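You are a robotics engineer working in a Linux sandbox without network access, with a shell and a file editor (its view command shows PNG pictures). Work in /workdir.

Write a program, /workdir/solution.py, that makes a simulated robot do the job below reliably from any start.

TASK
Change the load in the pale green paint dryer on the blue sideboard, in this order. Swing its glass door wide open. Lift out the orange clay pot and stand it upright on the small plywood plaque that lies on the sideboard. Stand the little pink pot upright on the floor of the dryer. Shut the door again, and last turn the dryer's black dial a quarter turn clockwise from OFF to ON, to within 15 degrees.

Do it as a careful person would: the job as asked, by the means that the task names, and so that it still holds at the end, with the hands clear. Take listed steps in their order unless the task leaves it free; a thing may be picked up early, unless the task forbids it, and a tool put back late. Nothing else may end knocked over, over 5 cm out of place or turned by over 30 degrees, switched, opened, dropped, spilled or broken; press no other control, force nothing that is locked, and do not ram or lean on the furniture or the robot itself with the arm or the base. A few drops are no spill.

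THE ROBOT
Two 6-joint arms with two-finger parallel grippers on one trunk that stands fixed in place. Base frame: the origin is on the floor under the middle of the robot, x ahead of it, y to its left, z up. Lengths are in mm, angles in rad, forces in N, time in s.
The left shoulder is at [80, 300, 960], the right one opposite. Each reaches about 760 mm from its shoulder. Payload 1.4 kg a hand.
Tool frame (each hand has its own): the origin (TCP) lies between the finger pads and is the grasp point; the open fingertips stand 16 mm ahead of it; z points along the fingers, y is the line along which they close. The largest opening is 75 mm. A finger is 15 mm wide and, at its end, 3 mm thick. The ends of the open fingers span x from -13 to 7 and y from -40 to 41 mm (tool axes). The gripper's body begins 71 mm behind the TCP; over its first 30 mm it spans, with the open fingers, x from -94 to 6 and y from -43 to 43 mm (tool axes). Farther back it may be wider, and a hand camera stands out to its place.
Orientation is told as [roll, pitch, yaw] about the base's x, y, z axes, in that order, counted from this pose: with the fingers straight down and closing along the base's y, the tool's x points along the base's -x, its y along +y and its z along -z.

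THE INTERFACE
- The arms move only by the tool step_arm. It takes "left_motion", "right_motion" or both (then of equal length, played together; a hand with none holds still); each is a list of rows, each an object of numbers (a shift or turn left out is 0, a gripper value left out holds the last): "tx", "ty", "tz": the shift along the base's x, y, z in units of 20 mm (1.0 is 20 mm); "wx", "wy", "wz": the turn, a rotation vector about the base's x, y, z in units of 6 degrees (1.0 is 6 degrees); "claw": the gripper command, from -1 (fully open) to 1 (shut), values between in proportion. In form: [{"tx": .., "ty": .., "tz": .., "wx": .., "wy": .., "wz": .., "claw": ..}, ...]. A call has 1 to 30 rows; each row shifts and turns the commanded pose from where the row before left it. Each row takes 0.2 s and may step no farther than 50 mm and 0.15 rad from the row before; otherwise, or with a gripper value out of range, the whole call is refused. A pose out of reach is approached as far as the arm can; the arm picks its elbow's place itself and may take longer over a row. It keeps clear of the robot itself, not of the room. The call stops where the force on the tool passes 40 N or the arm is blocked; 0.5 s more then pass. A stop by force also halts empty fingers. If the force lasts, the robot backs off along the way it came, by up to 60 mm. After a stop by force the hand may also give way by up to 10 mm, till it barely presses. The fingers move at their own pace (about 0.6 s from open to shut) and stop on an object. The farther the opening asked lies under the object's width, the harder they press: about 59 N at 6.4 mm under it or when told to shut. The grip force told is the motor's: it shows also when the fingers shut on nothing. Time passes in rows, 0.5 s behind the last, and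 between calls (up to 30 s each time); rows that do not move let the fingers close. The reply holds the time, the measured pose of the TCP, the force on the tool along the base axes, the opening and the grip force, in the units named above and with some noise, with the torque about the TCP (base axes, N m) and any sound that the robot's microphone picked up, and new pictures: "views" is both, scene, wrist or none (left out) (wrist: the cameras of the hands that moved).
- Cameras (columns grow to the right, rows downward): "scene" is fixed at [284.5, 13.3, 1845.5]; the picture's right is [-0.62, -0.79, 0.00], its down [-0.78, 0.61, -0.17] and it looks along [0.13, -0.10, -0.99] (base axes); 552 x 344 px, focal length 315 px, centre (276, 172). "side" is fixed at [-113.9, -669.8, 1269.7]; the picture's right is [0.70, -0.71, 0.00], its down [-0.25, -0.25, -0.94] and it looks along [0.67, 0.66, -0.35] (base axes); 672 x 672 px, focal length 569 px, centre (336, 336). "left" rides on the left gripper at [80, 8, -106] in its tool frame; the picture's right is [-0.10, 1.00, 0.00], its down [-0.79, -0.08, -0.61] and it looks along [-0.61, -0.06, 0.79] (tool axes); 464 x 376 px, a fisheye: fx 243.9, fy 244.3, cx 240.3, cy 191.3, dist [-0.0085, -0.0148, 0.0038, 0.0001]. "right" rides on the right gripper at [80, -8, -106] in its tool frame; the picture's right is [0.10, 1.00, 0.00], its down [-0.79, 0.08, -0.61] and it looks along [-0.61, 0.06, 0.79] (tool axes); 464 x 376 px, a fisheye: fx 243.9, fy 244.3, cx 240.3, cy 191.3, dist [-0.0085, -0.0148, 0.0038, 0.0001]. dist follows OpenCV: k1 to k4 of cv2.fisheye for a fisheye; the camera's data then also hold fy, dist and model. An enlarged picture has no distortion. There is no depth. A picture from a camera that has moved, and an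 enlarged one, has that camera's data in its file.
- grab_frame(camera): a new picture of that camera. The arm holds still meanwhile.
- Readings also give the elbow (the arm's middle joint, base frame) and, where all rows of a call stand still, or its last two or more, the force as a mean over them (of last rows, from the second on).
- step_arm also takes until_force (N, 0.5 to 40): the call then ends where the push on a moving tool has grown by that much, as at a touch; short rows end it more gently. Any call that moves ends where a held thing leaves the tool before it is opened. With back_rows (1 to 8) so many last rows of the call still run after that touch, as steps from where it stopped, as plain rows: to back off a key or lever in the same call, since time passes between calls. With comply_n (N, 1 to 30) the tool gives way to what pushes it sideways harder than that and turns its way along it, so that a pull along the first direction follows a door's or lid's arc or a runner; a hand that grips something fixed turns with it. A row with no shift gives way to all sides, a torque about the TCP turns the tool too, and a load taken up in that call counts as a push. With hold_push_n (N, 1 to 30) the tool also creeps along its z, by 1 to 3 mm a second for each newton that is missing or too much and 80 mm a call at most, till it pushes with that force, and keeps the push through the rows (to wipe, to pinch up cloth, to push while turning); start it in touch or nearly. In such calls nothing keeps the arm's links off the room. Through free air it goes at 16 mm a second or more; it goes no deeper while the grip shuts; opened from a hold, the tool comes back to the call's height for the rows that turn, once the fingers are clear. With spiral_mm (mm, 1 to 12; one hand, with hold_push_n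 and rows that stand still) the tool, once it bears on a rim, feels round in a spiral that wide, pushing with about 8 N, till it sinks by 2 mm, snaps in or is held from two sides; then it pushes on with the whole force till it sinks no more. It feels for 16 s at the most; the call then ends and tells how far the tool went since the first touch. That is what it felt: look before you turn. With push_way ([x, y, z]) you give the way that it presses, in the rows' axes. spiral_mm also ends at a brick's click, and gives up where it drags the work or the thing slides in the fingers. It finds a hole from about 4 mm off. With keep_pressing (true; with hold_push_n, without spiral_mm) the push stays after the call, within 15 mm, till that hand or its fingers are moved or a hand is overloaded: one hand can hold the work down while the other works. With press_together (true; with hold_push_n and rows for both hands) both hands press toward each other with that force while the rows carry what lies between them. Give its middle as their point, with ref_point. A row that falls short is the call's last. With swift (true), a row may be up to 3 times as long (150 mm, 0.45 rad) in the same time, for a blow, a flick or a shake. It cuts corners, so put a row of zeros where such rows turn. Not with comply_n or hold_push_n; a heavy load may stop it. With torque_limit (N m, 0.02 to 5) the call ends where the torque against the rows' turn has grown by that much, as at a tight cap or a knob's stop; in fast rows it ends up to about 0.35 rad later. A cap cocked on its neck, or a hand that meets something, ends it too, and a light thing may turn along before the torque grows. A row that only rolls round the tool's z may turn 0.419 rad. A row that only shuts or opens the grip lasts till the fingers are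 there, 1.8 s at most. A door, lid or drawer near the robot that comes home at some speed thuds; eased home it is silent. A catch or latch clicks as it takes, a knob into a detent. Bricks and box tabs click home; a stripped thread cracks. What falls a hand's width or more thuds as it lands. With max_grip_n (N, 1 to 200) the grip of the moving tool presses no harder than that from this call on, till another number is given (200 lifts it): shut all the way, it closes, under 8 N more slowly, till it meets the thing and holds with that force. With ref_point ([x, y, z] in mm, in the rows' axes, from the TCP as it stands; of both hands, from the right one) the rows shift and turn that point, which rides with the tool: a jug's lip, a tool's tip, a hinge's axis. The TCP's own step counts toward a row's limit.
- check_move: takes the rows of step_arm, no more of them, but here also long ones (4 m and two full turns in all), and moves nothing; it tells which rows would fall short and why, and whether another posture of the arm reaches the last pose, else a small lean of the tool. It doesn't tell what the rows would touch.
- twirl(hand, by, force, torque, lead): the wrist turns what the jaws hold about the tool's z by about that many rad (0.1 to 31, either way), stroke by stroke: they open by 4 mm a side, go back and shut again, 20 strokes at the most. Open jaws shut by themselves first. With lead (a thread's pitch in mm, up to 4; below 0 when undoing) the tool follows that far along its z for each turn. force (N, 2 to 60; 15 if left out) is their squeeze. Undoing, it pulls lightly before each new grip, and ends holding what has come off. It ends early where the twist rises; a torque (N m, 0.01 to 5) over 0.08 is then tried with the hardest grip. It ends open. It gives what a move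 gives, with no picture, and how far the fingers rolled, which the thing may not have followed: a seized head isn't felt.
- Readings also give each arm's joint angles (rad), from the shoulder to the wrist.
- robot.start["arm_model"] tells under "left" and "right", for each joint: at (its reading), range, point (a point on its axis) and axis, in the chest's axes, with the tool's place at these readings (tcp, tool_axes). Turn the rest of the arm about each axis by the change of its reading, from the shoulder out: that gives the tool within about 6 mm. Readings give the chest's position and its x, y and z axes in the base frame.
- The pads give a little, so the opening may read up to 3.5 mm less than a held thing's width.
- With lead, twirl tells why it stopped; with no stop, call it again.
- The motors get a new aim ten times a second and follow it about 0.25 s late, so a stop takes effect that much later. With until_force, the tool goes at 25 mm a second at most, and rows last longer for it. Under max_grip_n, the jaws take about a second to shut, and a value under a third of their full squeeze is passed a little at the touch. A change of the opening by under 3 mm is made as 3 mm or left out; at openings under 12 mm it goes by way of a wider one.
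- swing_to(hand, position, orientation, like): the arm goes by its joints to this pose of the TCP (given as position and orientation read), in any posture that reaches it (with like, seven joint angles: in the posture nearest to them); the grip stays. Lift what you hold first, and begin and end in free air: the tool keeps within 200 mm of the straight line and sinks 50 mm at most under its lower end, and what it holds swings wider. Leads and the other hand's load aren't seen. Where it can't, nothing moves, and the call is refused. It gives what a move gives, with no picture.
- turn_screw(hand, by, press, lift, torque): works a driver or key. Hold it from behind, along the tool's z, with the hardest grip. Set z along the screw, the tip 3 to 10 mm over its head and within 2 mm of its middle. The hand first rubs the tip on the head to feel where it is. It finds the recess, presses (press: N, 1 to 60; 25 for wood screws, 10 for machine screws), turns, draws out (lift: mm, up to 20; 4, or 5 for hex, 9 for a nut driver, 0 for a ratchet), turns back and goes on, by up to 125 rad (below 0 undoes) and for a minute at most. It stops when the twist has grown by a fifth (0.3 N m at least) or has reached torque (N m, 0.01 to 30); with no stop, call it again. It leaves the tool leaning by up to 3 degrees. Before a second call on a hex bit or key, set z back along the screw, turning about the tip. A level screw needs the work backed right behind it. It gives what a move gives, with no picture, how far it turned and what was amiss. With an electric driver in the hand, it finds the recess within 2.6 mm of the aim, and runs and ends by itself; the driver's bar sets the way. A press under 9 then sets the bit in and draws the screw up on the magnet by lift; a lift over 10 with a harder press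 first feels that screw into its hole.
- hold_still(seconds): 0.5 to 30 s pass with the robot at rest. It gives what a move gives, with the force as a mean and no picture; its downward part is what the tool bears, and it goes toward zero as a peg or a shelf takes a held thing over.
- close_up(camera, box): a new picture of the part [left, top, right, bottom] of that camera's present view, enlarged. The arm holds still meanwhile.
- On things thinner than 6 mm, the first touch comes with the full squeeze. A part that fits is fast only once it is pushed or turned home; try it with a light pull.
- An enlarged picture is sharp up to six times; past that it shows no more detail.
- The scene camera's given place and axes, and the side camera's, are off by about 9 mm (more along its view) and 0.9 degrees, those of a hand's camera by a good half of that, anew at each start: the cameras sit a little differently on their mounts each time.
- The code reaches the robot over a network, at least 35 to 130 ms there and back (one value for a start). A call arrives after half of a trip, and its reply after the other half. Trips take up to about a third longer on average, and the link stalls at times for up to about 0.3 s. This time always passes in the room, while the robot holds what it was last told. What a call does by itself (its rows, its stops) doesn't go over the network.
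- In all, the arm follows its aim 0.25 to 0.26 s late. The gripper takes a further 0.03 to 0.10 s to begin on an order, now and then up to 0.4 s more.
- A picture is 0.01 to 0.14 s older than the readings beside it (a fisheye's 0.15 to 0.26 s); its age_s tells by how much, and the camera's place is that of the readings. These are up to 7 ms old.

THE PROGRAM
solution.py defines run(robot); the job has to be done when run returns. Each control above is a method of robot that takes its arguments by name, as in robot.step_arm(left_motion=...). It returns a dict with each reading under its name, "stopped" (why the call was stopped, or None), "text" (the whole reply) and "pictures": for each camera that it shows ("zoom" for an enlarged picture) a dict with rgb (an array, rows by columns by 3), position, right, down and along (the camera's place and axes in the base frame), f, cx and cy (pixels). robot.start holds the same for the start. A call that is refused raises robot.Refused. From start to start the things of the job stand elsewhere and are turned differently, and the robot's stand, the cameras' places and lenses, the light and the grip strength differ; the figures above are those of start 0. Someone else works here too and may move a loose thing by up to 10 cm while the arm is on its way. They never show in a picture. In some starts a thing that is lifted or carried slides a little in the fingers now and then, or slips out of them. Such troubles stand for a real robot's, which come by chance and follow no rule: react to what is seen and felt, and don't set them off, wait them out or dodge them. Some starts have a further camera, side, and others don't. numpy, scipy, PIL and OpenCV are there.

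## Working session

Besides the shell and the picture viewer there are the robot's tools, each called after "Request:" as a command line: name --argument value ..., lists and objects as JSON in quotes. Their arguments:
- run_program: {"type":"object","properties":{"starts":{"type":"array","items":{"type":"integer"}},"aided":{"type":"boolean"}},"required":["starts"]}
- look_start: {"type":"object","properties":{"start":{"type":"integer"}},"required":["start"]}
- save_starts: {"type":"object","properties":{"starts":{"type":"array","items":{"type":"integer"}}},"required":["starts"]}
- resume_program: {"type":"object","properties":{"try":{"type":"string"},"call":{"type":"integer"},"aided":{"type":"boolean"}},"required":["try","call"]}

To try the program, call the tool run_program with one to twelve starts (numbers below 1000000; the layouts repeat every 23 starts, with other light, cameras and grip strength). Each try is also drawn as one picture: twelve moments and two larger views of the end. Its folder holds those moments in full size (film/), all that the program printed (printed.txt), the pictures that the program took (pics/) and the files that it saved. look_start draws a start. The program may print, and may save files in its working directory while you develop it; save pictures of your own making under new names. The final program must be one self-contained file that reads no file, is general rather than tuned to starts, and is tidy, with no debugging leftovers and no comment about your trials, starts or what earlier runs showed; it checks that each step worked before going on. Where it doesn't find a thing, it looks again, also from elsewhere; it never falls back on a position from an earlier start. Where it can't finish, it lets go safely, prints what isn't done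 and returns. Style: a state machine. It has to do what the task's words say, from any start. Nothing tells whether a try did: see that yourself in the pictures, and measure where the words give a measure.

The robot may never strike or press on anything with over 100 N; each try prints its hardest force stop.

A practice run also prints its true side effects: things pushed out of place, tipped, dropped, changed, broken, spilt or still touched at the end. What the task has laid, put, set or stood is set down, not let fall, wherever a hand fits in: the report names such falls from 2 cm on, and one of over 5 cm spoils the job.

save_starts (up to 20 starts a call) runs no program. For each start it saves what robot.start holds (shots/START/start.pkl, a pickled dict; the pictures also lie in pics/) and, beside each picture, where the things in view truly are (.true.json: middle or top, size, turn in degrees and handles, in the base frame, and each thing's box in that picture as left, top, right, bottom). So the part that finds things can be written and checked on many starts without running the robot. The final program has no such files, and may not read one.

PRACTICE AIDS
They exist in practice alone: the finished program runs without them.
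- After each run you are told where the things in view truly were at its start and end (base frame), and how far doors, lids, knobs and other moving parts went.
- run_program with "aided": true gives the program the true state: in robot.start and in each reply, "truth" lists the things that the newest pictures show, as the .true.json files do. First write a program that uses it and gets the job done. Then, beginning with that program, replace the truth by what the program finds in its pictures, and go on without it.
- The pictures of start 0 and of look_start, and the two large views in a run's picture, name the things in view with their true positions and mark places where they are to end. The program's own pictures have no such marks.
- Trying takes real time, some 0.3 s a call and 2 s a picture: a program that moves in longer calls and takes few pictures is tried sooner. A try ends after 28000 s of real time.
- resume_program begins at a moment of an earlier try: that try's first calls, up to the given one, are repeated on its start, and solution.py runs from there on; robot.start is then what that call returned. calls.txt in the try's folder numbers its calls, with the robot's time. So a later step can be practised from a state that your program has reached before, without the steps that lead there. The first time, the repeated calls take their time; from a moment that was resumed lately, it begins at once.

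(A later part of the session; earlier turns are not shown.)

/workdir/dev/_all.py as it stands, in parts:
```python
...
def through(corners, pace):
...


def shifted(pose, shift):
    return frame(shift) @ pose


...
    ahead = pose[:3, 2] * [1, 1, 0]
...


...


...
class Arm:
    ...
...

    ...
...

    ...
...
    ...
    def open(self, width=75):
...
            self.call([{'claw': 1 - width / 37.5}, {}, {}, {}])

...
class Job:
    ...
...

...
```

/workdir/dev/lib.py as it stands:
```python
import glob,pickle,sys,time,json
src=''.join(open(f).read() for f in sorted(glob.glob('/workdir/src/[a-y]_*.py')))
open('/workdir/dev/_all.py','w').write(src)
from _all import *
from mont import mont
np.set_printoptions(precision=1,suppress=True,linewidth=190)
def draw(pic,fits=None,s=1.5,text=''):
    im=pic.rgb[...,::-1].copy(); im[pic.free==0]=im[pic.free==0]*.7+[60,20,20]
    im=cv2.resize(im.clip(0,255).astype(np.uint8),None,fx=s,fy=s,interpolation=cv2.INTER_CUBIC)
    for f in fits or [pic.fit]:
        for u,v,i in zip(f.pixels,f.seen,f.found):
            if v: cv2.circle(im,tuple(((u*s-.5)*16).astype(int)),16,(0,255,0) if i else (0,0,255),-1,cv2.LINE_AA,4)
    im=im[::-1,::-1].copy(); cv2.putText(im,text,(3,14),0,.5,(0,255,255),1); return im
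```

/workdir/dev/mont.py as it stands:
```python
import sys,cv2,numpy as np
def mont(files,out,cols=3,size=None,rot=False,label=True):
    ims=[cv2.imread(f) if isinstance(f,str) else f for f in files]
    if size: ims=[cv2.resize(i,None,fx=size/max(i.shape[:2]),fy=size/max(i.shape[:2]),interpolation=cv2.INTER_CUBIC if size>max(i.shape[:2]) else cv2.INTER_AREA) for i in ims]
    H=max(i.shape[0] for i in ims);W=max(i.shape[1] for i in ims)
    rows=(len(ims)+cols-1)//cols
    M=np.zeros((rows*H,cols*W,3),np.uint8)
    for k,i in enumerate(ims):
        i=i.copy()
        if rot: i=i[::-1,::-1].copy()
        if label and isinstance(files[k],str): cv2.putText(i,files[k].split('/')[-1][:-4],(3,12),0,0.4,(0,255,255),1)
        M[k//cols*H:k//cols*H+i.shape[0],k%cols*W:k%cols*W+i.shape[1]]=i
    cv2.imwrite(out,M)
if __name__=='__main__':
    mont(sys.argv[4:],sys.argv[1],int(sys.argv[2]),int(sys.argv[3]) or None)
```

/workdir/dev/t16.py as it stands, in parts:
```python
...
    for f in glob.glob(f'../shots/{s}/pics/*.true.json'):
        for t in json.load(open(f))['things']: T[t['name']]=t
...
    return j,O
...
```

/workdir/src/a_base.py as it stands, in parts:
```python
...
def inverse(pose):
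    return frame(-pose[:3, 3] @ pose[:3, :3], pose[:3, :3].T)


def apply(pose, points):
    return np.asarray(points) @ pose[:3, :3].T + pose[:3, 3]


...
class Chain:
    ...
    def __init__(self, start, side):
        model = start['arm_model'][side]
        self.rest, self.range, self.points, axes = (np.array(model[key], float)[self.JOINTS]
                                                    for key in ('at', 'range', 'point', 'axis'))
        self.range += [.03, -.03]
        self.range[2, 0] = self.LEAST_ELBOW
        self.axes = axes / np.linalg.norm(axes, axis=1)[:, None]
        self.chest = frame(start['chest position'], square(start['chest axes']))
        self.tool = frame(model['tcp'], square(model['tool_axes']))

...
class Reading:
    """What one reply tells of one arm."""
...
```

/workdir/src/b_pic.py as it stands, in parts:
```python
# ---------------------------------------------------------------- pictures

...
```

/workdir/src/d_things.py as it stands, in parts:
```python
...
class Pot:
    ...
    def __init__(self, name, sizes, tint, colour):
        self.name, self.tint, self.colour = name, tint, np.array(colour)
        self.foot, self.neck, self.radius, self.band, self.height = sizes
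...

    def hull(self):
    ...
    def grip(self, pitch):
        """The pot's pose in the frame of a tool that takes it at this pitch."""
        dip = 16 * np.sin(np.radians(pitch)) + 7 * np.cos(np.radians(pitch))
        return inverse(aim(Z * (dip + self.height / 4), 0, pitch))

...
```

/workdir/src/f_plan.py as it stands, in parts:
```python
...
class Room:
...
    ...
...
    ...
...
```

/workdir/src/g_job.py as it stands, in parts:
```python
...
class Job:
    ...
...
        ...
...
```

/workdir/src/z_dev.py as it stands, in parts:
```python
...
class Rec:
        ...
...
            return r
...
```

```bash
    return [pose for start, end in zip(corners, corners[1:]) if np.abs(end - start).max() > 1e-6 for pose in blend(start, end, pace)]


def shifted(pose, shift):
    return frame(shift) @ pose


def backed(pose, distance, rise=0):
    """A tool pose drawn back level by so many mm, and raised."""
    ahead = pose[:3, 2] * [1, 1, 0]
    return shifted(pose, Z * rise - distance * ahead / np.linalg.norm(ahead))


def upright(place, yaw):
    return frame(place, turn(Z * np.radians(yaw)))


def heading(pose):
    return np.degrees(np.arctan2(pose[1, 0], pose[0, 0]))


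def apart(one, other):
    """The level distance between two places."""
    return np.linalg.norm(np.subtract(one, other)[..., :2], axis=-1)


class Arm:
    """Moves one tool to true poses in the site frame, leading each joint by the slack of its friction."""
    SLACK = np.array([.003, .011, .007, .006, .003, .004])

    def __init__(self, robot, side, belief):
        self.robot, self.side, self.belief, self.chain = robot, side, belief, belief.chains[side]
        self.sign = 1 if side == 'left' else -1
        self.reading = Reading(robot.start, side)
        self.command, self.goal = self.reading.pose, self.reading.joints
        self.slack, self.rising = np.array([-self.SLACK, self.SLACK]), np.zeros(6, int)
        self.stopped, self.parked = None, False
        self.pot = self.held = None

    @property
    def pose(self):
        return self.belief.tool(self.side, self.reading)

    def bearing(self, place):
        """The yaw, in degrees, at which the arm points straight at a place."""
        way = place - apply(inverse(self.belief.site()) @ self.chain.chest, self.chain.points[0])
        return np.degrees(np.arctan2(way[1], way[0]))

    def course(self, poses):
        """The joints' readings for some poses in turn; None if one is out of reach."""
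        joints, site, offsets = [self.reading.joints], self.belief.site(), self.belief.state[Belief.OFFSETS[self.side]]
        for pose in poses:
            joints.append(self.chain.solve(site @ pose, joints[-1], offsets))
            if joints[-1] is None:
                return None
        return joints

    def reaches(self, poses):
        return self.course(poses) is not None

    def call(self, rows, views='none', **options):
        reply = self.robot.step_arm(**{self.side + '_motion': rows}, views=views, **options)
        self.reading = Reading(reply, self.side)
        self.stopped = reply['stopped'] or next((key for key in reply if 'out of reach' in key), None)
        if self.stopped:
            self.command = self.reading.pose
        return reply

    def drive(self, commands):
        """Send poses as the readings count them."""
        rows, self.parked = [], False
        for command in through([self.command, *commands], 45):
            step = gap(self.command, command)
            rows.append(dict(zip(('tx', 'ty', 'tz', 'wx', 'wy', 'wz'), np.r_[step[:3] / 20, np.degrees(step[3:]) / 6].tolist())))
            self.command = command
        rows.append({})
        for first in range(0, len(rows), 30):
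            self.call(rows[first:first + 30])
            if self.stopped:
                raise Trouble(f'the {self.side} hand was stopped: {self.stopped}')

    def follow(self, poses):
        joints, commands = self.course(poses), []
        if joints is None:
            raise Trouble(f'the {self.side} hand cannot reach {poses[-1][:3, 3].round()}')
        for before, self.goal in zip(joints, joints[1:]):
            self.rising = np.where(np.abs(self.goal - before) > .001, self.goal > before, self.rising)
            commands.append(self.chain.forward(self.goal + self.slack[self.rising, range(6)]))
        self.drive(commands)

    def move(self, pose, pace):
        self.follow(blend(self.pose, pose, pace))

    def learn(self):
        """Correct the slack by how far the joints fell short of a slow move through free air."""
        self.slack[self.rising, range(6)] += .7 * (self.goal - self.reading.joints)
        self.slack = self.slack.clip(np.outer([-3.5, -1], self.SLACK), np.outer([1, 3.5], self.SLACK))

    def reach(self, pose, pace=10, tolerance=1.8):
        for _ in range(4):
            self.move(pose, pace)
            self.learn()
            if np.linalg.norm(gap(self.pose, pose)[:3]) < tolerance:
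                return

    def open(self, width=75):
        if abs(self.reading.width - width) > 2:
            self.call([{'claw': 1 - width / 37.5}, {}, {}, {}])

    def close(self, force):
        self.call([{'claw': 1}, {}, {}, {}, {}], max_grip_n=force)
        return self.reading.width

    def picture(self):
        return Picture(self.call([{}], views='wrist'), self.side)


E
cat > src/f_plan.py <<'E'
# ---------------------------------------------------------------- keeping clear

def shell(*sections):
    """Points on the surface of a body through rectangular sections, each given as z, two x and two y."""
    points = []
    for near, far in zip(sections, sections[1:]):
        cuts = np.linspace(near, far, int(abs(near[0] - far[0]) / 15) + 2)
        for k, (z, *sides) in enumerate(cuts):
            xs, ys = np.meshgrid(*(np.linspace(a, b, int(abs(b - a) / 16) + 2) for a, b in (sides[:2], sides[2:])))
            outer = np.isin(xs, sides[:2]) | np.isin(ys, sides[2:]) | (k == 0)
            points.append(np.c_[xs[outer], ys[outer], np.full(outer.sum(), z)])
    return np.vstack(points)


def hand(width):
    """Points on a gripper, its wrist and its camera, in the tool's frame."""
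    finger = shell((16, -6, 7, 0, 3), (-20, -42, 8, 0, 14), (-54, -96, 8, 0, 26), (-66, -96, 8, 0, 28)) + Y * width / 2
    camera = [[85 + 14 * np.cos(a), y, -113 + 14 * np.sin(a)] for a in np.arange(0, 2 * np.pi, np.pi / 4) for y in (-21, 0, 21)]
    return np.vstack([finger, finger * [1, -1, 1], camera, np.linspace([10, 0, -98], [75, 0, -108], 6),
                      shell((-70, -94, 8, -44, 44), (-105, -90, 8, -44, 44)), shell((-105, -65, -12, -28, 28), (-143, -65, -12, -28, 28)),
                      shell((-143, -142, -12, -35, 35), (-215, -142, -12, -35, 35))])


def strain(clearances, ease):
    """The cost of passing obstacles at these distances; it fades over some times the ease."""
    return 2000 * np.exp(-clearances / ease).sum(-1)


Grasp = namedtuple('Grasp', 'cost pose')


class Room:
    """Chooses grasps and ways that keep a hand and its load clear of what stands about."""
    APPROACH = (0, 0), (22, 4), (45, 12), (80, 32)
    TOO_TIGHT = 400

    def __init__(self, belief, pots, plaque):
        self.belief, self.pots, self.plaque = belief, pots, plaque

    def obstacles(self, ignored):
        """Each one's frame, its box and the radius by which that is widened sideways."""
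        front, back, end = self.belief.state[[Belief.FRONT, Belief.BACK, Belief.END]]
        boxes = [np.array([[front, -1000, -400], [back, end, 0]]), KNOB]
        for axis, side in ((0, 1), (1, 0), (1, 1), (2, 0), (2, 1)):
            boxes.append(BODY.copy())
            boxes[-1][1 - side, axis] = CAVITY[side, axis]
        found = [(np.eye(4), box, 0) for box in boxes] + [(swung(self.belief.door), box, 0) for box in (DOOR, HANDLE)]
        for thing in (*self.pots, self.plaque):
            if thing.place is not None and thing is not ignored:
                foot = thing.place * [1, 1, thing is not self.plaque]
                found.append((frame(foot), np.outer([0, thing.height], Z), thing.radius))
        return found

    def clearances(self, poses, points, ignored=None):
        """How far points that ride on each of the poses stay from each obstacle."""
        poses, points, columns = np.array(poses), np.c_[points, np.ones(len(points))].T.astype(np.float32), []
        for pose, box, radius in self.obstacles(ignored):
            local = (frame(-box.mean(0)) @ inverse(pose) @ poses)[:, :3].astype(np.float32) @ points
            x, y, z = np.square((np.abs(local) - np.float32(np.ptp(box, axis=0)[:, None] / 2)).clip(0)).transpose(1, 0, 2)
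            level = np.square((np.sqrt(x + y) - radius).clip(0)) if radius else x + y
            columns.append(np.sqrt((level + z).min(1)))
        return np.stack(columns, 1)

    def ground(self, thing, near=None, radius=0):
        """The places at which a thing may stand, all of them or those near one."""
        front, back, end = self.belief.state[[Belief.FRONT, Belief.BACK, Belief.END]]
        xs, ys = np.meshgrid(np.arange(front, back, 5), np.arange(-720, end, 5))
        places = np.c_[xs.ravel(), ys.ravel(), np.zeros(xs.size)]
        inside, covered = (((places > box[0]) & (places < box[1]))[:, :2].all(1) for box in (CAVITY, BODY))
        places[inside, 2] = FLOOR
        places = places[inside | ~covered]
        if thing is self.plaque:
            places = places[places[:, 2] == 0] + Z * thing.height
        elif self.plaque.place is not None:
            places[apart(places, self.plaque.place) < 35, 2] = self.plaque.height
        return places if near is None else places[apart(places, near) < radius]

    def grasp(self, arm, pot, held, places):
        """The best upright pose of a pot, on one of the places, that an open hand reaches and leaves freely."""
        options = [(rank, turned, upright(place, arm.bearing(place) + turned))
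                   for rank, place in enumerate(places) for turned in range(-40, 41, 8)]
        ways = [[backed(pose @ inverse(held), *step) for step in self.APPROACH] for _, _, pose in options]
        gaps = self.clearances(np.concatenate(ways), hand(75), pot).reshape(len(ways), len(self.APPROACH), -1).min(1)
        costs = strain(gaps, 2.5) + [6 * rank + (turned / 9) ** 2 for rank, turned, _ in options]
        for k in np.argsort(costs):
            if costs[k] < self.TOO_TIGHT and arm.reaches([shifted(ways[k][0], 8 * X), *ways[k]]):
                return Grasp(costs[k], options[k][2])
        return None

    def transfer(self, arm, pot, places):
        """The best way to take a pot that lets the arm set it on one of the places: the grip and the grasp."""
        options = []
        for pitch in (20, 27, 33, 40, 48, 57, 67):
            held = pot.grip(pitch)
            take = self.grasp(arm, pot, held, [pot.place])
            put = take and self.grasp(arm, pot, held, places)
            if put:
                options.append((held, Grasp(take.cost + put.cost + ((pitch - 38) / 4) ** 2, take.pose)))
        return min(options, key=lambda option: option[1].cost, default=None)

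    def carriage(self, arm, goal):
        """The tool's poses on the lowest clear way that takes the held pot to just over an upright pose."""
        start, tool = arm.pose @ arm.held, inverse(arm.held)
        points = np.vstack([apply(tool, hand(arm.reading.width)), arm.pot.hull()])
        heights = np.array([12, 18, 25, 32, 42, 54, 68, 82])
        (x0, y0), (x1, y1), options = start[:2, 3], goal[:2, 3], []
        for lane in [None] + [-78, -66, -45, -15, 20] * int(abs(y1 - y0) > 40):
            corners = np.array([[x0, y0], [x1, y1]] if lane is None else [[x0, y0], [lane, y0], [lane, y1], [x1, y1]])
            track = np.vstack([np.linspace(a, b, int(apart(a, b) / 12) + 1, endpoint=False) for a, b in zip(corners, corners[1:])] + [[x1, y1]])
            strides = np.r_[0, apart(track[1:], track[:-1])]
            progress = np.r_[0, np.cumsum(np.abs(np.diff(track, axis=0)) @ [.2, 1] + 1e-6)]
            yaws = np.interp(progress, progress[[0, -1]], [heading(start), heading(goal)])
            poses = np.array([[upright([*place, height], yaw) for height in heights] for place, yaw in zip(track, yaws)])
            costs = strain(self.clearances(np.concatenate(poses), points, arm.pot), 2).reshape(len(track), -1) + heights
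            chosen = range(len(track)), ndimage.maximum_filter1d(costs.argmin(1), 3)
            if costs[chosen][2:].max(initial=0) < self.TOO_TIGHT:
                options.append((costs[chosen] @ strides, [pose @ tool for pose in poses[chosen]]))
        for _, way in sorted(options, key=lambda option: option[0]):
            if arm.reaches(way):
                return way
        raise Trouble(f'there is no clear way for the {arm.pot.name}')

    def passage(self, arm, goal):
        """The poses of the best way of an empty hand to a pose: straight, or back, up, over and down."""
        start, points, options = arm.pose, hand(arm.reading.width), []
        for out, into, height in product((0, 55), (0, 55), (0, 120, 200, 290)):
            ends = [backed(start, out), backed(goal, into)]
            tops = [shifted(pose, Z * max(0, height - pose[2, 3])) for pose in ends]
            corners = [start, ends[0], *tops, ends[1], goal]
            way = [start] + through(corners, 18)
            gaps = self.clearances(way, points)
            if (gaps >= np.minimum(3, gaps[0] - 1)).all():
                options.append((len(way) + strain(gaps, 4).sum(), corners))
        for _, corners in sorted(options, key=lambda option: option[0]):
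            way = through(corners, 22)
            if arm.reaches(way):
                return way
        raise Trouble(f'there is no clear way for the {arm.side} hand')


E
cat > src/g_job.py <<'E'
# ---------------------------------------------------------------- the job

def on_handle(angle):
    """The tool's pose when it holds the handle of a door that is open by so many degrees."""
    return aim(apply(swung(angle), GRIP), -15 - .28 * angle, 18)


class Job:
    """The state machine: each state looks, does or checks one step, and returns the state that follows."""
    STEPS = ['open the door', 'stand the orange pot on the plaque', 'stand the pink pot in the dryer', 'shut the door', 'turn the dial']
    WIDE = 106
    INSIDE = [[x, y, FLOOR] for x in (56, 46) for y in (5, -12, 22)]
    STAGE = [[x, y, 0] for x in (-54, -64) for y in (-20, -50, 10)]
    LOOKOUTS = [('right', [-150, -260, 150], 0, 55), ('right', [-150, -440, 150], -10, 55), ('left', [-120, 10, 110], -12, 35),
                ('right', [-190, -90, 150], 15, 55), ('right', [-60, -330, 230], 0, 65), ('right', [-190, -560, 170], -25, 55)]

    def __init__(self, robot):
        self.robot, self.belief = robot, Belief(robot.start)
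        self.arms = {side: Arm(robot, side, self.belief) for side in ('left', 'right')}
        self.left, self.right = self.arms.values()
        self.clay, self.pink, self.plaque = clay_pot(), pink_pot(), Plaque()
        self.room = Room(self.belief, [self.clay, self.pink], self.plaque)
        self.active, self.matched, self.done = None, False, 0

    def run(self):
        state, troubles = self.survey, 0
        for _ in range(60):
            try:
                state = state()
            except (Trouble, self.robot.Refused) as trouble:
                print('Trouble:', trouble)
                troubles += 1
                self.let_go()
            if state is None or troubles > 10:
                break
        self.withdraw()
        print('Not done: ' + ', '.join(self.STEPS[self.done:]) if self.STEPS[self.done:] else 'The job is done.')

    # ------------------------------------------------------------ states

    def survey(self):
        """Each hand finds its own fingertips and the dryer."""
        for arm in self.arms.values():
            calibrated = False
            for k, (x, y, z, yaw, pitch) in enumerate([(330, 220, 1000, 18, 16), (300, 260, 1040, 10, 8), (330, 170, 1040, 28, 20), (290, 300, 1000, 0, 20)]):
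                arm.drive(blend(arm.command, aim([x, y * arm.sign, z], -yaw * arm.sign, pitch), 30))
                picture = arm.picture()
                calibrated = calibrated or self.belief.calibrate(picture)
                if (calibrated or k > 1) and self.belief.acquire(picture):
                    break
            else:
                raise Trouble(f'the {arm.side} hand does not see the dryer')
        self.park(self.left)
        self.seek(self.pink, self.plaque)
        return self.open_door

    def open_door(self):
        self.swing(self.WIDE)
        if self.belief.door < 95:
            raise Trouble('the door is not wide open')
        self.done = 1
        return self.unload

    def unload(self):
        self.seek(self.clay, self.plaque)
        if apart(self.clay.place, self.plaque.place) < 13:
            self.done = 2
            return self.load
        self.shift(self.clay, lambda: [self.plaque.place])
        return self.unload

    def load(self):
        self.seek(self.pink)
        if apart(self.pink.place, [65, 5, 0]) < 33:
            self.done = 3
            return self.shut_door
        self.shift(self.pink, lambda: self.INSIDE)
        return self.load

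    def shut_door(self):
        self.swing(-2)
        if self.belief.door > 2.5:
            raise Trouble('the door is not shut')
        self.done = 4
        return self.switch_on

    def switch_on(self):
        arm = self.right
        front = aim(DIAL - 85 * X, 0, 20)
        self.travel(arm, front, 35)
        angle = self.belief.dial(self.look(arm, must_match=True))
        if angle is None:
            arm.reach(backed(front, -25, 12))
            angle = self.belief.dial(self.look(arm, must_match=True))
        if angle is None:
            raise Trouble("the dial's mark does not show")
        if angle > 81:
            self.done = 5
            return None
        self.twist(arm, angle)
        return self.switch_on

    # ------------------------------------------------------------ looking

    def bodies(self, ignored=None):
        poses = {pot: frame(pot.place) for pot in self.room.pots if pot.place is not None}
        poses.update({arm.pot: arm.pose @ arm.held for arm in self.arms.values() if arm.pot})
        return [apply(pose, pot.hull()) for pot, pose in poses.items() if pot is not ignored]

    def look(self, arm, must_match=False):
        picture = arm.picture()
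        self.matched = self.belief.observe(picture, self.bodies())
        if must_match and not self.matched:
            raise Trouble('the dryer does not show where it was expected')
        return picture

    def sight(self, thing, picture, near=None, radius=0):
        """Find a thing in a picture, anywhere or near a place; tells whether it shows."""
        view = inverse(self.belief.camera(picture))
        place = thing.find(picture.without(self.bodies(thing), view, 3), view, self.room.ground(thing, near, radius))
        if place is not None:
            thing.place = place
        return place is not None

    def resight(self, thing, picture):
        return self.sight(thing, picture, thing.place, 20) or self.sight(thing, picture, thing.place, 130)

    def seek(self, *things):
        """Look from one place after another for those of the things whose place is not known."""
        for thing in things:
            guess = thing.guess if thing.guess is not None else [0, 0, 0] if thing is self.clay else [0, -300, 0]
            for side, place, yaw, pitch in sorted(self.LOOKOUTS, key=lambda lookout: apart(lookout[1], guess)):
                if thing.place is None:
                    self.travel(self.arms[side], aim(place, yaw, pitch))
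                    picture = self.look(self.arms[side])
                    for other in things:
                        if other.place is None:
                            self.sight(other, picture)
            if thing.place is None:
                raise Trouble(f'the {thing.name} is not to be found')

    def lose(self, thing, why):
        thing.place, thing.guess = None, thing.place
        raise Trouble(f'the {thing.name} {why}')

    # ------------------------------------------------------------ moving

    def park(self, arm):
        if not arm.parked:
            arm.follow(self.room.passage(arm, inverse(self.belief.site()) @ aim([320, 300 * arm.sign, 1080], 0, 35)))
            arm.parked = True

    def travel(self, arm, pose, width=75):
        """Bring an empty hand to a pose, with the other one out of the way."""
        self.park(self.right if arm is self.left else self.left)
        self.active = arm
        if width < arm.reading.width:
            arm.open(width)
        arm.follow(self.room.passage(arm, pose))
        arm.open(width)

    def swing(self, goal):
        """Take the door by its handle and swing it to an angle."""
        arm = self.left
        self.travel(arm, backed(on_handle(self.belief.door), 90, 25), 45)
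        self.look(arm, must_match=True)
        arm.reach(backed(on_handle(self.belief.door), 40), tolerance=5)
        self.look(arm, must_match=True)
        start = self.belief.door
        arm.reach(on_handle(start))
        if not 6 < arm.close(20) < 15:
            raise Trouble("the fingers missed the door's handle")
        angles = np.r_[-2:10:1, 10:self.WIDE + 1:3]
        angles = angles[angles > start] if goal > start else angles[angles < start][::-1]
        try:
            arm.follow([on_handle(angle) for angle in [*angles, goal]])
        finally:
            way = arm.pose[:3, 3] - HINGE
            self.belief.expect_door(np.degrees(np.arctan2(-way[0], -way[1]) - np.arctan2(*(HINGE - GRIP)[:2])) % 360 - 0, 3)
        arm.open(45)
        arm.move(backed(arm.pose, 55), 10)
        self.look(arm, must_match=True)

    def twist(self, arm, angle):
        """Take the dial by its ridge and turn it from this angle to its stop."""
        def turned(grasp, degrees):
            return about(DIAL, X * np.radians(degrees)) @ grasp
        angle = angle if angle > 10 else 0
        for yaw in (0, -5, -10, -15):
            grasp = aim(DIAL + [-25, 0, 3], yaw, 20)
            way = [turned(grasp, degrees) for degrees in np.linspace(angle, 93, 24)]
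            out = [shifted(way[-1], -24 * X), shifted(turned(grasp, 45), -45 * X), backed(grasp, 60)]
            if arm.reaches([*way, turned(grasp, 98), shifted(out[0], -15 * X)]):
                break
        arm.reach(shifted(way[0], -28 * X), tolerance=3)
        self.look(arm, must_match=True)
        arm.reach(way[0], 6, 1.4)
        if not 6 < arm.close(20) < 16:
            raise Trouble('the fingers missed the dial')
        arm.follow(way)
        arm.open(35)
        arm.follow(through([arm.pose, *out], 12))

    def shift(self, pot, goals):
        """Carry a pot to one of the goals, or else to where the other hand can take it over."""
        plans = [(arm, goals, self.room.transfer(arm, pot, goals())) for arm in self.arms.values()]
        if not any(plan and plan[1].cost < 300 for _, _, plan in plans) and apart(pot.place, self.STAGE[0]) > 25:
            plans += [(arm, lambda: self.STAGE, self.room.transfer(arm, pot, self.STAGE)) for arm in self.arms.values()]
        plans = [plan for plan in plans if plan[2]]
        if not plans:
            self.lose(pot, 'cannot be reached')
        arm, goals, (held, grasp) = min(plans, key=lambda plan: plan[2][1].cost + 100 * (plan[1] is not goals))
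        if self.take(arm, pot, held, heading(grasp.pose)):
            self.bring(arm, goals)
            self.release(arm)

    def take(self, arm, pot, held, yaw):
        """Close in on a pot, looking at each stage, and grip it; gives up where it stands elsewhere by now."""
        planned = pot.place

        def stage(k):
            return backed(upright(pot.place, yaw) @ inverse(held), *Room.APPROACH[k])
        self.travel(arm, stage(3))
        for k in (2, 0):
            if not self.resight(pot, self.look(arm)):
                self.lose(pot, 'is not where it stood')
            if apart(pot.place, planned) > 12:
                return False
            arm.reach(stage(k), tolerance=4 if k else 1.8)
        held = inverse(arm.pose) @ upright(pot.place, yaw)
        if abs(arm.close(15) - (2 * pot.radius - 2.5)) > 4:
            self.lose(pot, 'was missed by the fingers')
        arm.pot, arm.held = pot, held
        return True

    def inspect(self, arm):
        """See that a pot is still in the hand, and how it lies there."""
        pot, picture = arm.pot, self.look(arm)
        pot.place = (arm.pose @ arm.held)[:3, 3]
        if arm.reading.width < pot.radius:
            arm.pot = None
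            self.lose(pot, 'slipped out of the fingers')
        held = pot.in_hand(picture, self.belief.mount(picture), arm.held)
        if held is not None:
            arm.held = moved(arm.held, gap(arm.held, held) * [1, 1, 1, 0, 1, 0])
        return picture

    def bring(self, arm, goals):
        """Carry the held pot in short stretches, looking after each, and set it down on one of the goals."""
        pot = arm.pot
        arm.move(shifted(arm.pose, 12 * Z), 4)
        for _ in range(12):
            picture = self.inspect(arm)
            for thing in (self.plaque, *self.room.pots):
                if thing is not pot and thing.place is not None and apart(thing.place, pot.place) < 160:
                    self.resight(thing, picture)
            put = self.room.grasp(arm, pot, arm.held, goals())
            if put is None:
                raise Trouble(f'the {pot.name} cannot be set down as it is held')
            if apart((arm.pose @ arm.held)[:3, 3], put.pose[:3, 3]) < 5:
                return self.lower(arm, put.pose[2, 3])
            way = self.room.carriage(arm, put.pose)
            count = len(way) if len(way) < 9 else min(14, len(way) - 5)
            arm.follow(through([arm.pose, *way[:count]], 13))
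            arm.learn()
        raise Trouble(f'the {pot.name} does not get to its place')

    def lower(self, arm, ground):
        foot = arm.pose @ arm.held
        goal = upright([*foot[:2, 3], ground - 2], heading(foot)) @ inverse(arm.held)
        for _ in range(3):
            arm.move(goal, 4)
            arm.learn()
            if (arm.pose @ arm.held)[2, 3] < ground + 1.5:
                break

    def release(self, arm):
        pot, arm.pot = arm.pot, None
        pot.place = (arm.pose @ arm.held)[:3, 3]
        arm.open()
        arm.follow(through([backed(arm.pose, *step) for step in Room.APPROACH], 10))
        picture = self.look(arm)
        if not self.resight(pot, picture):
            self.lose(pot, 'does not stand where it was set down')
        if apart(pot.place, self.plaque.place) < 100:
            self.resight(self.plaque, picture)

    def let_go(self):
        """Set down what the working hand holds, open it and draw it back."""
        arm = self.active
        if arm is None:
            return
        try:
            if arm.pot:
                self.inspect(arm)
                self.lower(arm, self.room.ground(arm.pot, arm.pot.place, 60)[0, 2])
        except (Trouble, self.robot.Refused):
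            pass
        arm.pot = None
        try:
            arm.open(min(75, arm.reading.width + 60))
            arm.move(backed(arm.pose, 50, 12), 10)
        except (Trouble, self.robot.Refused):
            pass

    def withdraw(self):
        for arm in self.arms.values():
            try:
                if self.active:
                    self.park(arm)
            except (Trouble, self.robot.Refused):
                pass


def run(robot):
    Job(robot).run()
E
sed -i 's/^        self.place = None$/        self.place = self.guess = None/' src/d_things.py
cat > src/z_dev.py <<'E'


# ---- development only
import pickle, time
np.set_printoptions(precision=1, suppress=True, linewidth=190)
class Rec:
    def __init__(s, robot):
        s.r = robot; s.start = robot.start; s.Refused = robot.Refused; s.log = [('start', {}, robot.start, '')]; s.notes = []; s.T = {}; s.O = None; s.looks = []; s.last = robot.start
        s.take(robot.start)
        if s.T: s.O = np.array(s.T['dryer dial']['pivot']) + [0, 130, -80]
    def take(s, r): s.T.update({t['name']: t for t in r.get('truth', [])})
    def true(s, name):
        t = s.T.get({'orange pot': 'spare clay pot', 'pink pot': 'painted mini pot', 'plaque': 'spare plaque'}[name])
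        if not t: return None
        p = np.r_[np.array(t['centre'][:2]) - s.O[:2], t['foot_top_z'][name == 'plaque'] - 800]
        if name == 'plaque': y = np.radians(t['yaw']); p -= [3 * np.cos(y), 3 * np.sin(y), 0]
        return p
    def note(s, *a, show=False):
        t = ' '.join(str(x) for x in a); s.notes.append(f"[{len(s.log) - 1} {s.last['time_s']:.0f}s] {t}")
        if show: print(s.notes[-1])
    def __getattr__(s, name):
        def f(**k):
            r = getattr(s.r, name)(**k); s.log.append((name, k, dict(r), '')); s.last = r; s.take(r)
            snd = [l for l in r['text'].split('\n') if any(w in l.lower() for w in ('sound', 'heard', 'stopped', 'reach', 'short'))]
            if snd: s.note('#', snd, show='click' not in str(snd))
            return r
        return f
def run(robot):
    rec = Rec(robot); job = Job(rec)
    def wrap(cls, name, before=None, after=None):
        f = getattr(cls, name)
        def g(self, *a, **k):
            if before: before(self, *a, **k)
            r = f(self, *a, **k)
            if after: after(self, r, *a, **k)
            return r
        setattr(cls, name, g)
    fits = []
    wrap(Matcher, 'fit', after=lambda m, r, *a, **k: fits.append(r))
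    for n in ('survey', 'open_door', 'unload', 'load', 'shut_door', 'switch_on', 'let_go', 'withdraw'): wrap(Job, n, lambda j, n=n: rec.note('==', n))
    def looked(j, p, arm, **k):
        f = fits[-1]; rec.looks.append(dict(k=len(rec.log) - 1, side=arm.side, C=j.belief.camera(p), M=j.belief.mount(p), tool=arm.pose, state=j.belief.state.copy(), cover=j.belief.cover.copy(), bodies=j.bodies(), fit=tuple(f), T=dict(rec.T), O=rec.O, held=arm.held if arm.pot else None))
        rec.note('look', arm.side, j.matched, f.found.sum(), f.seen.sum(), arm.pose[:3, 3], 'w', arm.reading.width, 'F', arm.reading.force, 'door %.1f' % j.belief.door, rec.T.get('dryer door', {}).get('now'))
    wrap(Job, 'look', after=looked)
    def sighted(j, r, thing, p, near=None, radius=0):
        t = rec.true(thing.name); e = None if t is None or not r else thing.place - t
        rec.note('   sight', thing.name, radius, thing.place if r else None, 'true', t, 'err', e, show=e is not None and np.abs(e).max() > 7)
    wrap(Job, 'sight', after=sighted)
    wrap(Job, 'take', lambda j, arm, pot, held, yaw: rec.note('take', arm.side, pot.name, pot.place, 'yaw %.0f pitch %.0f' % (yaw, np.degrees(np.arcsin(-held[2, 2]))), show=True))
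    def inspected(j, p, arm):
        P = arm.pose @ arm.held; t = rec.true(arm.pot.name)
        rec.note('   held', arm.held[:3, 3], 'at', P[:3, 3], 'lean', np.degrees(P[:2, 2]), 'true', t, rec.T.get('spare clay pot' if arm.pot is j.clay else 'painted mini pot', {}).get('tilt'))
    wrap(Job, 'inspect', after=inspected)
    wrap(Job, 'release', lambda j, arm: rec.note('release', (arm.pose @ arm.held)[:3, 3], arm.reading.force))
    wrap(Belief, 'dial', after=lambda b, r, p: rec.note('dial', r, rec.T.get('dryer dial', {}).get('now')))
    wrap(Arm, 'close', after=lambda a, r, f: rec.note('close', r))
    wrap(Arm, 'learn', lambda a: rec.note('      miss', gap(a.reading.pose, a.chain.forward(a.goal))[:3]))
    wrap(Trouble, '__init__', lambda t, why: rec.note('TROUBLE', why))
    try: job.run()
    finally:
        print('calls', len(rec.log), 'time', rec.last['time_s'])
        pickle.dump(rec.log, open('log.pkl', 'wb')); pickle.dump(rec.looks, open('looks.pkl', 'wb')); open('notes.txt', 'w').write('\n'.join(rec.notes) + '\n')
E
cat > dev/mk.sh <<'E'
#!/bin/bash
cd /workdir; cat src/[a-y]_*.py > solution.py; [ "$1" = final ] || cat src/z_dev.py >> solution.py; python -c "import solution"
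E
dev/mk.sh
cat > dev/t16.py <<'E'
from lib import *
import os
def setup(s):
    S=pickle.load(open(f'../shots/{s}/start.pkl','rb')); T={}
    for f in glob.glob(f'../shots/{s}/pics/*.true.json'):
        for t in json.load(open(f))['things']: T[t['name']]=t
    class R: start=S
    j=Job(R); O=np.array(T['dryer dial']['pivot'])+[0,130,-80]; j.belief.state[:3]=O; j.belief.state[4]=-104; j.belief.state[7]=105
    j.clay.place=np.array([50,0,20.]); j.pink.place=np.r_[(T['painted mini pot']['centre']-O)[:2],0]; j.plaque.place=np.r_[(T['spare plaque']['centre']-O)[:2],6]
    return j,O
def show(p): return '-' if not p else f'{p[1].cost:.0f}/y{heading(p[1].pose):.0f}/p{np.degrees(np.arcsin(-p[0][2,2])):.0f}'
if __name__=='__main__':
  for s in range(23):
    j,O=setup(s); t=time.time(); r=j.room; L,R=j.left,j.right; Q=[j.plaque.place]
    out=[show(r.transfer(R,j.clay,Q)),show(r.transfer(L,j.clay,Q)),show(r.transfer(L,j.clay,j.STAGE))]
    j.clay.place=np.array(j.STAGE[0],float); out+=[show(r.transfer(R,j.clay,Q)),'|']; j.clay.place=j.plaque.place; P=j.pink.place
    out+=[show(r.transfer(R,j.pink,j.INSIDE)),show(r.transfer(L,j.pink,j.INSIDE)),show(r.transfer(R,j.pink,j.STAGE))]
    j.pink.place=np.array(j.STAGE[0],float); out+=[show(r.transfer(L,j.pink,j.INSIDE))]
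    print(s,O[:2],P[:2],Q[0][:2],*out,f'{time.time()-t:.0f}s',flush=True)
E
cd dev; python t16.py
```

```text
0 [640.   0.] [ -32. -244.] [ -56. -412.] 72/y1/p27 - 69/y-9/p27 16/y28/p40 | 282/y6/p27 - 72/y6/p40 111/y-23/p33 2s
1 [590. 100.] [  -7. -275.] [ -41. -464.] 79/y11/p27 - 62/y-3/p33 17/y31/p40 | 297/y13/p27 282/y-18/p27 73/y13/p40 102/y-25/p33 2s
2 [640. 100.] [  75. -242.] [ -48. -502.] - - 61/y-2/p33 17/y28/p40 | - - 276/y6/p40 102/y-23/p33 1s
3 [640.   0.] [ -12. -282.] [ -56. -489.] 72/y1/p27 - 69/y-9/p27 16/y28/p40 | 282/y2/p27 - 71/y2/p40 111/y-23/p33 2s
4 [640.   0.] [ -23. -229.] [ -23. -436.] 72/y1/p27 - 69/y-9/p27 16/y28/p40 | 283/y15/p27 - 74/y15/p33 111/y-23/p33 1s
5 [640.  50.] [  91. -231.] [ -32. -379.] - - 66/y2/p33 16/y32/p40 | - - - 103/y-27/p33 1s
6 [640.  50.] [  35. -248.] [ -23. -431.] - - 66/y2/p33 16/y32/p40 | - - 87/y41/p40 103/y-27/p33 1s
7 [640.  50.] [ -68. -280.] [ -66. -390.] - - 66/y2/p33 16/y32/p40 | - - 73/y-0/p40 103/y-27/p33 2s
8 [640.  50.] [  37. -245.] [ -67. -490.] - - 66/y2/p33 16/y32/p40 | - - 92/y42/p40 103/y-27/p33 1s
9 [590. 100.] [ -67. -261.] [ -64. -457.] 79/y11/p27 - 62/y-3/p33 17/y31/p40 | 297/y17/p27 102/y-45/p33 73/y17/p40 102/y-25/p33 2s
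10 [640.  50.] [ -67. -279.] [ -36. -373.] - - 66/y2/p33 18/y32/p40 | - - 83/y-16/p40 103/y-27/p33 2s
11 [590. 100.] [  25. -217.] [ -63. -333.] 79/y11/p27 66/y-11/p27 62/y-3/p33 17/y31/p40 | - - - 102/y-25/p33 1s
12 [590.  50.] [ -64. -198.] [ -28. -425.] 74/y7/p27 - 66/y1/p33 17/y27/p40 | 109/y18/p33 115/y-20/p33 72/y18/p40 104/y-30/p33 1s
13 [640.  50.] [  -7. -243.] [ -44. -524.] - - 66/y2/p33 16/y32/p40 | - - 74/y19/p33 103/y-27/p33 2s
14 [640.  50.] [ -67. -339.] [ -63. -450.] - - 66/y2/p33 16/y32/p40 | - - 72/y1/p40 103/y-27/p33 2s
15 [590. 100.] [ -78. -210.] [ -33. -349.] 79/y11/p27 - 62/y-3/p33 17/y31/p40 | 297/y23/p27 102/y-42/p33 73/y23/p40 102/y-25/p33 2s
16 [640.  50.] [ -57. -167.] [ -38. -462.] - - 66/y2/p33 16/y32/p40 | - 116/y-7/p33 72/y19/p40 103/y-27/p33 2s
17 [640.   0.] [ -14. -272.] [ -42. -441.] 72/y1/p27 - 69/y-9/p27 16/y28/p40 | 282/y3/p27 - 71/y3/p40 111/y-23/p33 1s
18 [640.  50.] [  -6. -281.] [ -39. -376.] - - 66/y2/p33 16/y32/p40 | - - 99/y-17/p33 103/y-27/p33 2s
19 [640.   0.] [  16. -275.] [ -77. -497.] 72/y1/p27 - 69/y-9/p27 16/y28/p40 | 310/y2/p33 - 71/y2/p40 111/y-23/p33 1s
20 [640. 100.] [ -72. -130.] [ -54. -294.] - - 61/y-2/p33 19/y20/p40 | - 102/y-33/p33 73/y20/p40 102/y-23/p33 2s
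21 [640.  50.] [ -78. -168.] [ -35. -502.] - - 66/y2/p33 16/y32/p40 | - 104/y-32/p33 72/y20/p40 103/y-27/p33 2s
22 [640.   0.] [  44. -268.] [ -61. -425.] 72/y1/p27 - 69/y-9/p27 16/y28/p40 | - - 71/y3/p40 111/y-23/p33 1s
```

```bash
cd /workdir; python - <<'E'
def sub(f,a,b):
    s=open(f).read(); assert s.count(a)==1,(f,a,s.count(a)); open(f,'w').write(s.replace(a,b))
sub('src/d_things.py','''        self.foot, self.neck, self.radius, self.band, self.height = sizes
''','''        self.foot, self.neck, self.radius, self.band, self.height = sizes
        self.opening = min(75, 2 * self.radius + 14)
''')
sub('src/f_plan.py','hand(75), pot)','hand(pot.opening), pot)')
sub('src/f_plan.py','range(-40, 41, 8)','range(-48, 49, 6)')
sub('src/g_job.py','self.travel(arm, stage(3))','self.travel(arm, stage(3), pot.opening)')
sub('src/g_job.py','''        arm.open()
        arm.follow(through([backed''','''        arm.open(pot.opening)
        arm.follow(through([backed''')
E
cd dev; cat > t17.py <<'E'
from t16 import *
for s in (2,5,11,6,8,18):
    j,O=setup(s); r=j.room; R=j.right; j.clay.place=j.plaque.place; P=j.pink.place
    print(s,O,P,j.plaque.place,'bearing %.0f'%R.bearing(P),show(r.transfer(R,j.pink,j.STAGE)))
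    if s in(2,5,11):
      for pitch in (27,33,40,48,57,67):
        held=j.pink.grip(pitch); row=[]
        for yaw in range(-10,61,7):
            way=[backed(upright(P,yaw)@inverse(held),*st) for st in Room.APPROACH]; g=r.clearances(way,hand(j.pink.opening),j.pink).min(0)
            row.append(f"{'*' if R.reaches([shifted(way[0],8*X)]+way) else ' '}{g[0]:2.0f}/{g[1:7].min():2.0f}/{min(99,g[9]):2.0f}")
        print('   ',pitch,*row)
E
python t17.py
```

```text
2 [640. 100. 800.] [  75. -242.    0.] [ -48. -502.    6.] bearing 14 85/y2/p40
    27 * 0/ 0/99 * 0/ 9/99 * 0/14/99 * 0/17/99 * 0/19/99 * 0/22/99 * 0/26/99 * 0/31/74 * 0/36/49 * 0/38/29   0/40/21
    33 * 1/ 0/99 * 1/ 9/99 * 1/13/99 * 1/15/99 * 1/16/99 * 1/17/99 * 1/20/99 * 1/23/73 * 1/27/48   1/32/27   1/37/19
    40  10/ 0/99  10/ 9/99 *10/12/99 *10/12/99 *10/12/99 *10/12/99  10/13/99  10/15/73  10/18/47  10/22/27  10/26/19
    48  10/ 0/99  10/ 9/99  10/11/99  10/ 9/99  10/ 7/99  10/ 6/99  10/ 5/99  10/ 6/76  10/ 7/52  10/10/34  10/13/28
    57  10/ 0/99  10/ 9/99  10/10/99  10/ 6/99  10/ 2/99  10/ 0/99  10/ 0/99  10/ 0/85  10/ 0/65  10/ 0/52  10/ 0/48
    67  10/ 0/99  10/ 9/99  10/ 9/99  10/ 2/99  10/ 0/99  10/ 0/99  10/ 0/99  10/ 0/99  10/ 0/84  10/ 0/74  10/ 0/72
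5 [640.  50. 800.] [  91. -231.    0.] [ -32. -379.    6.] bearing 10 -
    27 * 0/ 0/76 * 0/ 0/63 * 0/ 3/50 * 0/ 6/34 * 0/ 8/22 * 0/11/17 * 0/15/ 7 * 0/20/ 0 * 0/25/ 0   0/27/ 0   0/29/ 0
    33 * 1/ 0/76 * 1/ 0/63 * 1/ 2/52 * 1/ 4/39 * 1/ 5/29 * 1/ 6/25 * 1/ 9/ 6   1/12/ 0   1/16/ 0   1/21/ 0   1/26/ 0
    40  10/ 0/76  10/ 0/64  10/ 1/55  10/ 1/43  10/ 1/35  10/ 1/28  10/ 2/ 6  10/ 4/ 0  10/ 7/ 0  10/11/ 0  10/15/ 0
    48  10/ 0/78  10/ 0/67  10/ 0/59  10/ 0/49  10/ 0/42  10/ 0/28  10/ 0/ 6  10/ 0/ 0  10/ 0/ 0  10/ 0/ 0  10/ 2/ 0
    57  10/ 0/80  10/ 0/72  10/ 0/63  10/ 0/54  10/ 0/49  10/ 0/30  10/ 0/13  10/ 0/ 4  10/ 0/ 4  10/ 0/ 5  10/ 0/ 4
    67  10/ 0/83  10/ 0/77  10/ 0/67  10/ 0/59  10/ 0/55  10/ 0/43  10/ 0/33  10/ 0/29  10/ 0/29  10/ 0/29  10/ 0/28
11 [590. 100. 800.] [  25. -217.    0.] [ -63. -333.    6.] bearing 18 -
    27 * 0/ 0/38 * 0/ 0/29 * 0/ 0/19 * 0/ 0/ 5 * 0/ 0/ 0 * 0/ 0/ 0 * 0/ 6/ 0 * 0/10/ 0 * 0/11/ 0 * 0/13/ 0 * 0/15/ 0
    33 * 4/ 0/38 * 7/ 0/29 * 7/ 0/19 * 3/ 0/ 6 * 1/ 0/ 3 * 1/ 0/ 3 * 1/ 0/ 0 * 1/ 4/ 0 * 1/10/ 0 * 1/13/ 0 * 1/16/ 0
    40 *10/ 0/38 *10/ 0/29 *10/ 0/20 *10/ 0/11 *10/ 0/ 7 *10/ 0/ 4 *10/ 0/ 0 *10/ 0/ 0 *10/ 1/ 0 *10/ 4/ 0 *10/ 8/ 0
    48 *10/ 0/40 *10/ 0/32 *10/ 0/23 *10/ 0/17 *10/ 0/12 *10/ 0/ 7 *10/ 0/ 0 *10/ 0/ 0 *10/ 0/ 0 *10/ 0/ 0 *10/ 0/ 0
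    57 *10/ 0/41 *10/ 0/35 *10/ 0/28 *10/ 0/22 *10/ 0/14 *10/ 0/11 *10/ 0/ 0 *10/ 0/ 0 *10/ 0/ 0 *10/ 0/ 0 *10/ 0/ 0
    67  10/ 0/44  10/ 0/38  10/ 0/33  10/ 0/24  10/ 0/18  10/ 0/14  10/ 0/14  10/ 0/18  10/ 0/22  10/ 0/23  10/ 0/22
6 [640.  50. 800.] [  35. -248.    0.] [ -23. -431.    6.] bearing 9 72/y9/p40
8 [640.  50. 800.] [  37. -245.    0.] [ -67. -490.    6.] bearing 10 75/y4/p40
18 [640.  50. 800.] [  -6. -281.    0.] [ -39. -376.    6.] bearing 7 80/y-11/p40
```

```bash
cd /workdir/dev; cat > t18.py <<'E'
from lib import *
ims=[]
for s in range(23):
    S=pickle.load(open(f'../shots/{s}/start.pkl','rb'))
    if 'side' not in S['pictures']: continue
    c=S['pictures']['side']; R=np.array([c['right'],c['down'],c['along']]); side='right' if c['position'][1]<0 else 'left'
    P=(apply(Reading(S,side).pose,hand(75))-c['position'])@R.T; u=P[:,:2]/P[:,2:]*c['f']+[c['cx'],c['cy']]
    m=u.mean(0).astype(int); x0,y0=max(0,m[0]-100),max(0,m[1]-100); im=c['rgb'][y0:y0+220,x0:x0+200,::-1]; im=cv2.resize((255*(im/255)**.5).astype(np.uint8),None,fx=2.2,fy=2.2,interpolation=cv2.INTER_CUBIC)
    if len(ims)%3==2:
        for q in (u-[x0,y0])*2.2: cv2.circle(im,tuple(q.astype(int)),1,(0,255,0),-1)
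    cv2.putText(im,f"{s} {np.round(c['position'])}",(3,14),0,.5,(0,255,255),1); ims.append(im)
mont(ims[:6],'a.png',3)
E
python t18.py
```

```text
(no output)
```

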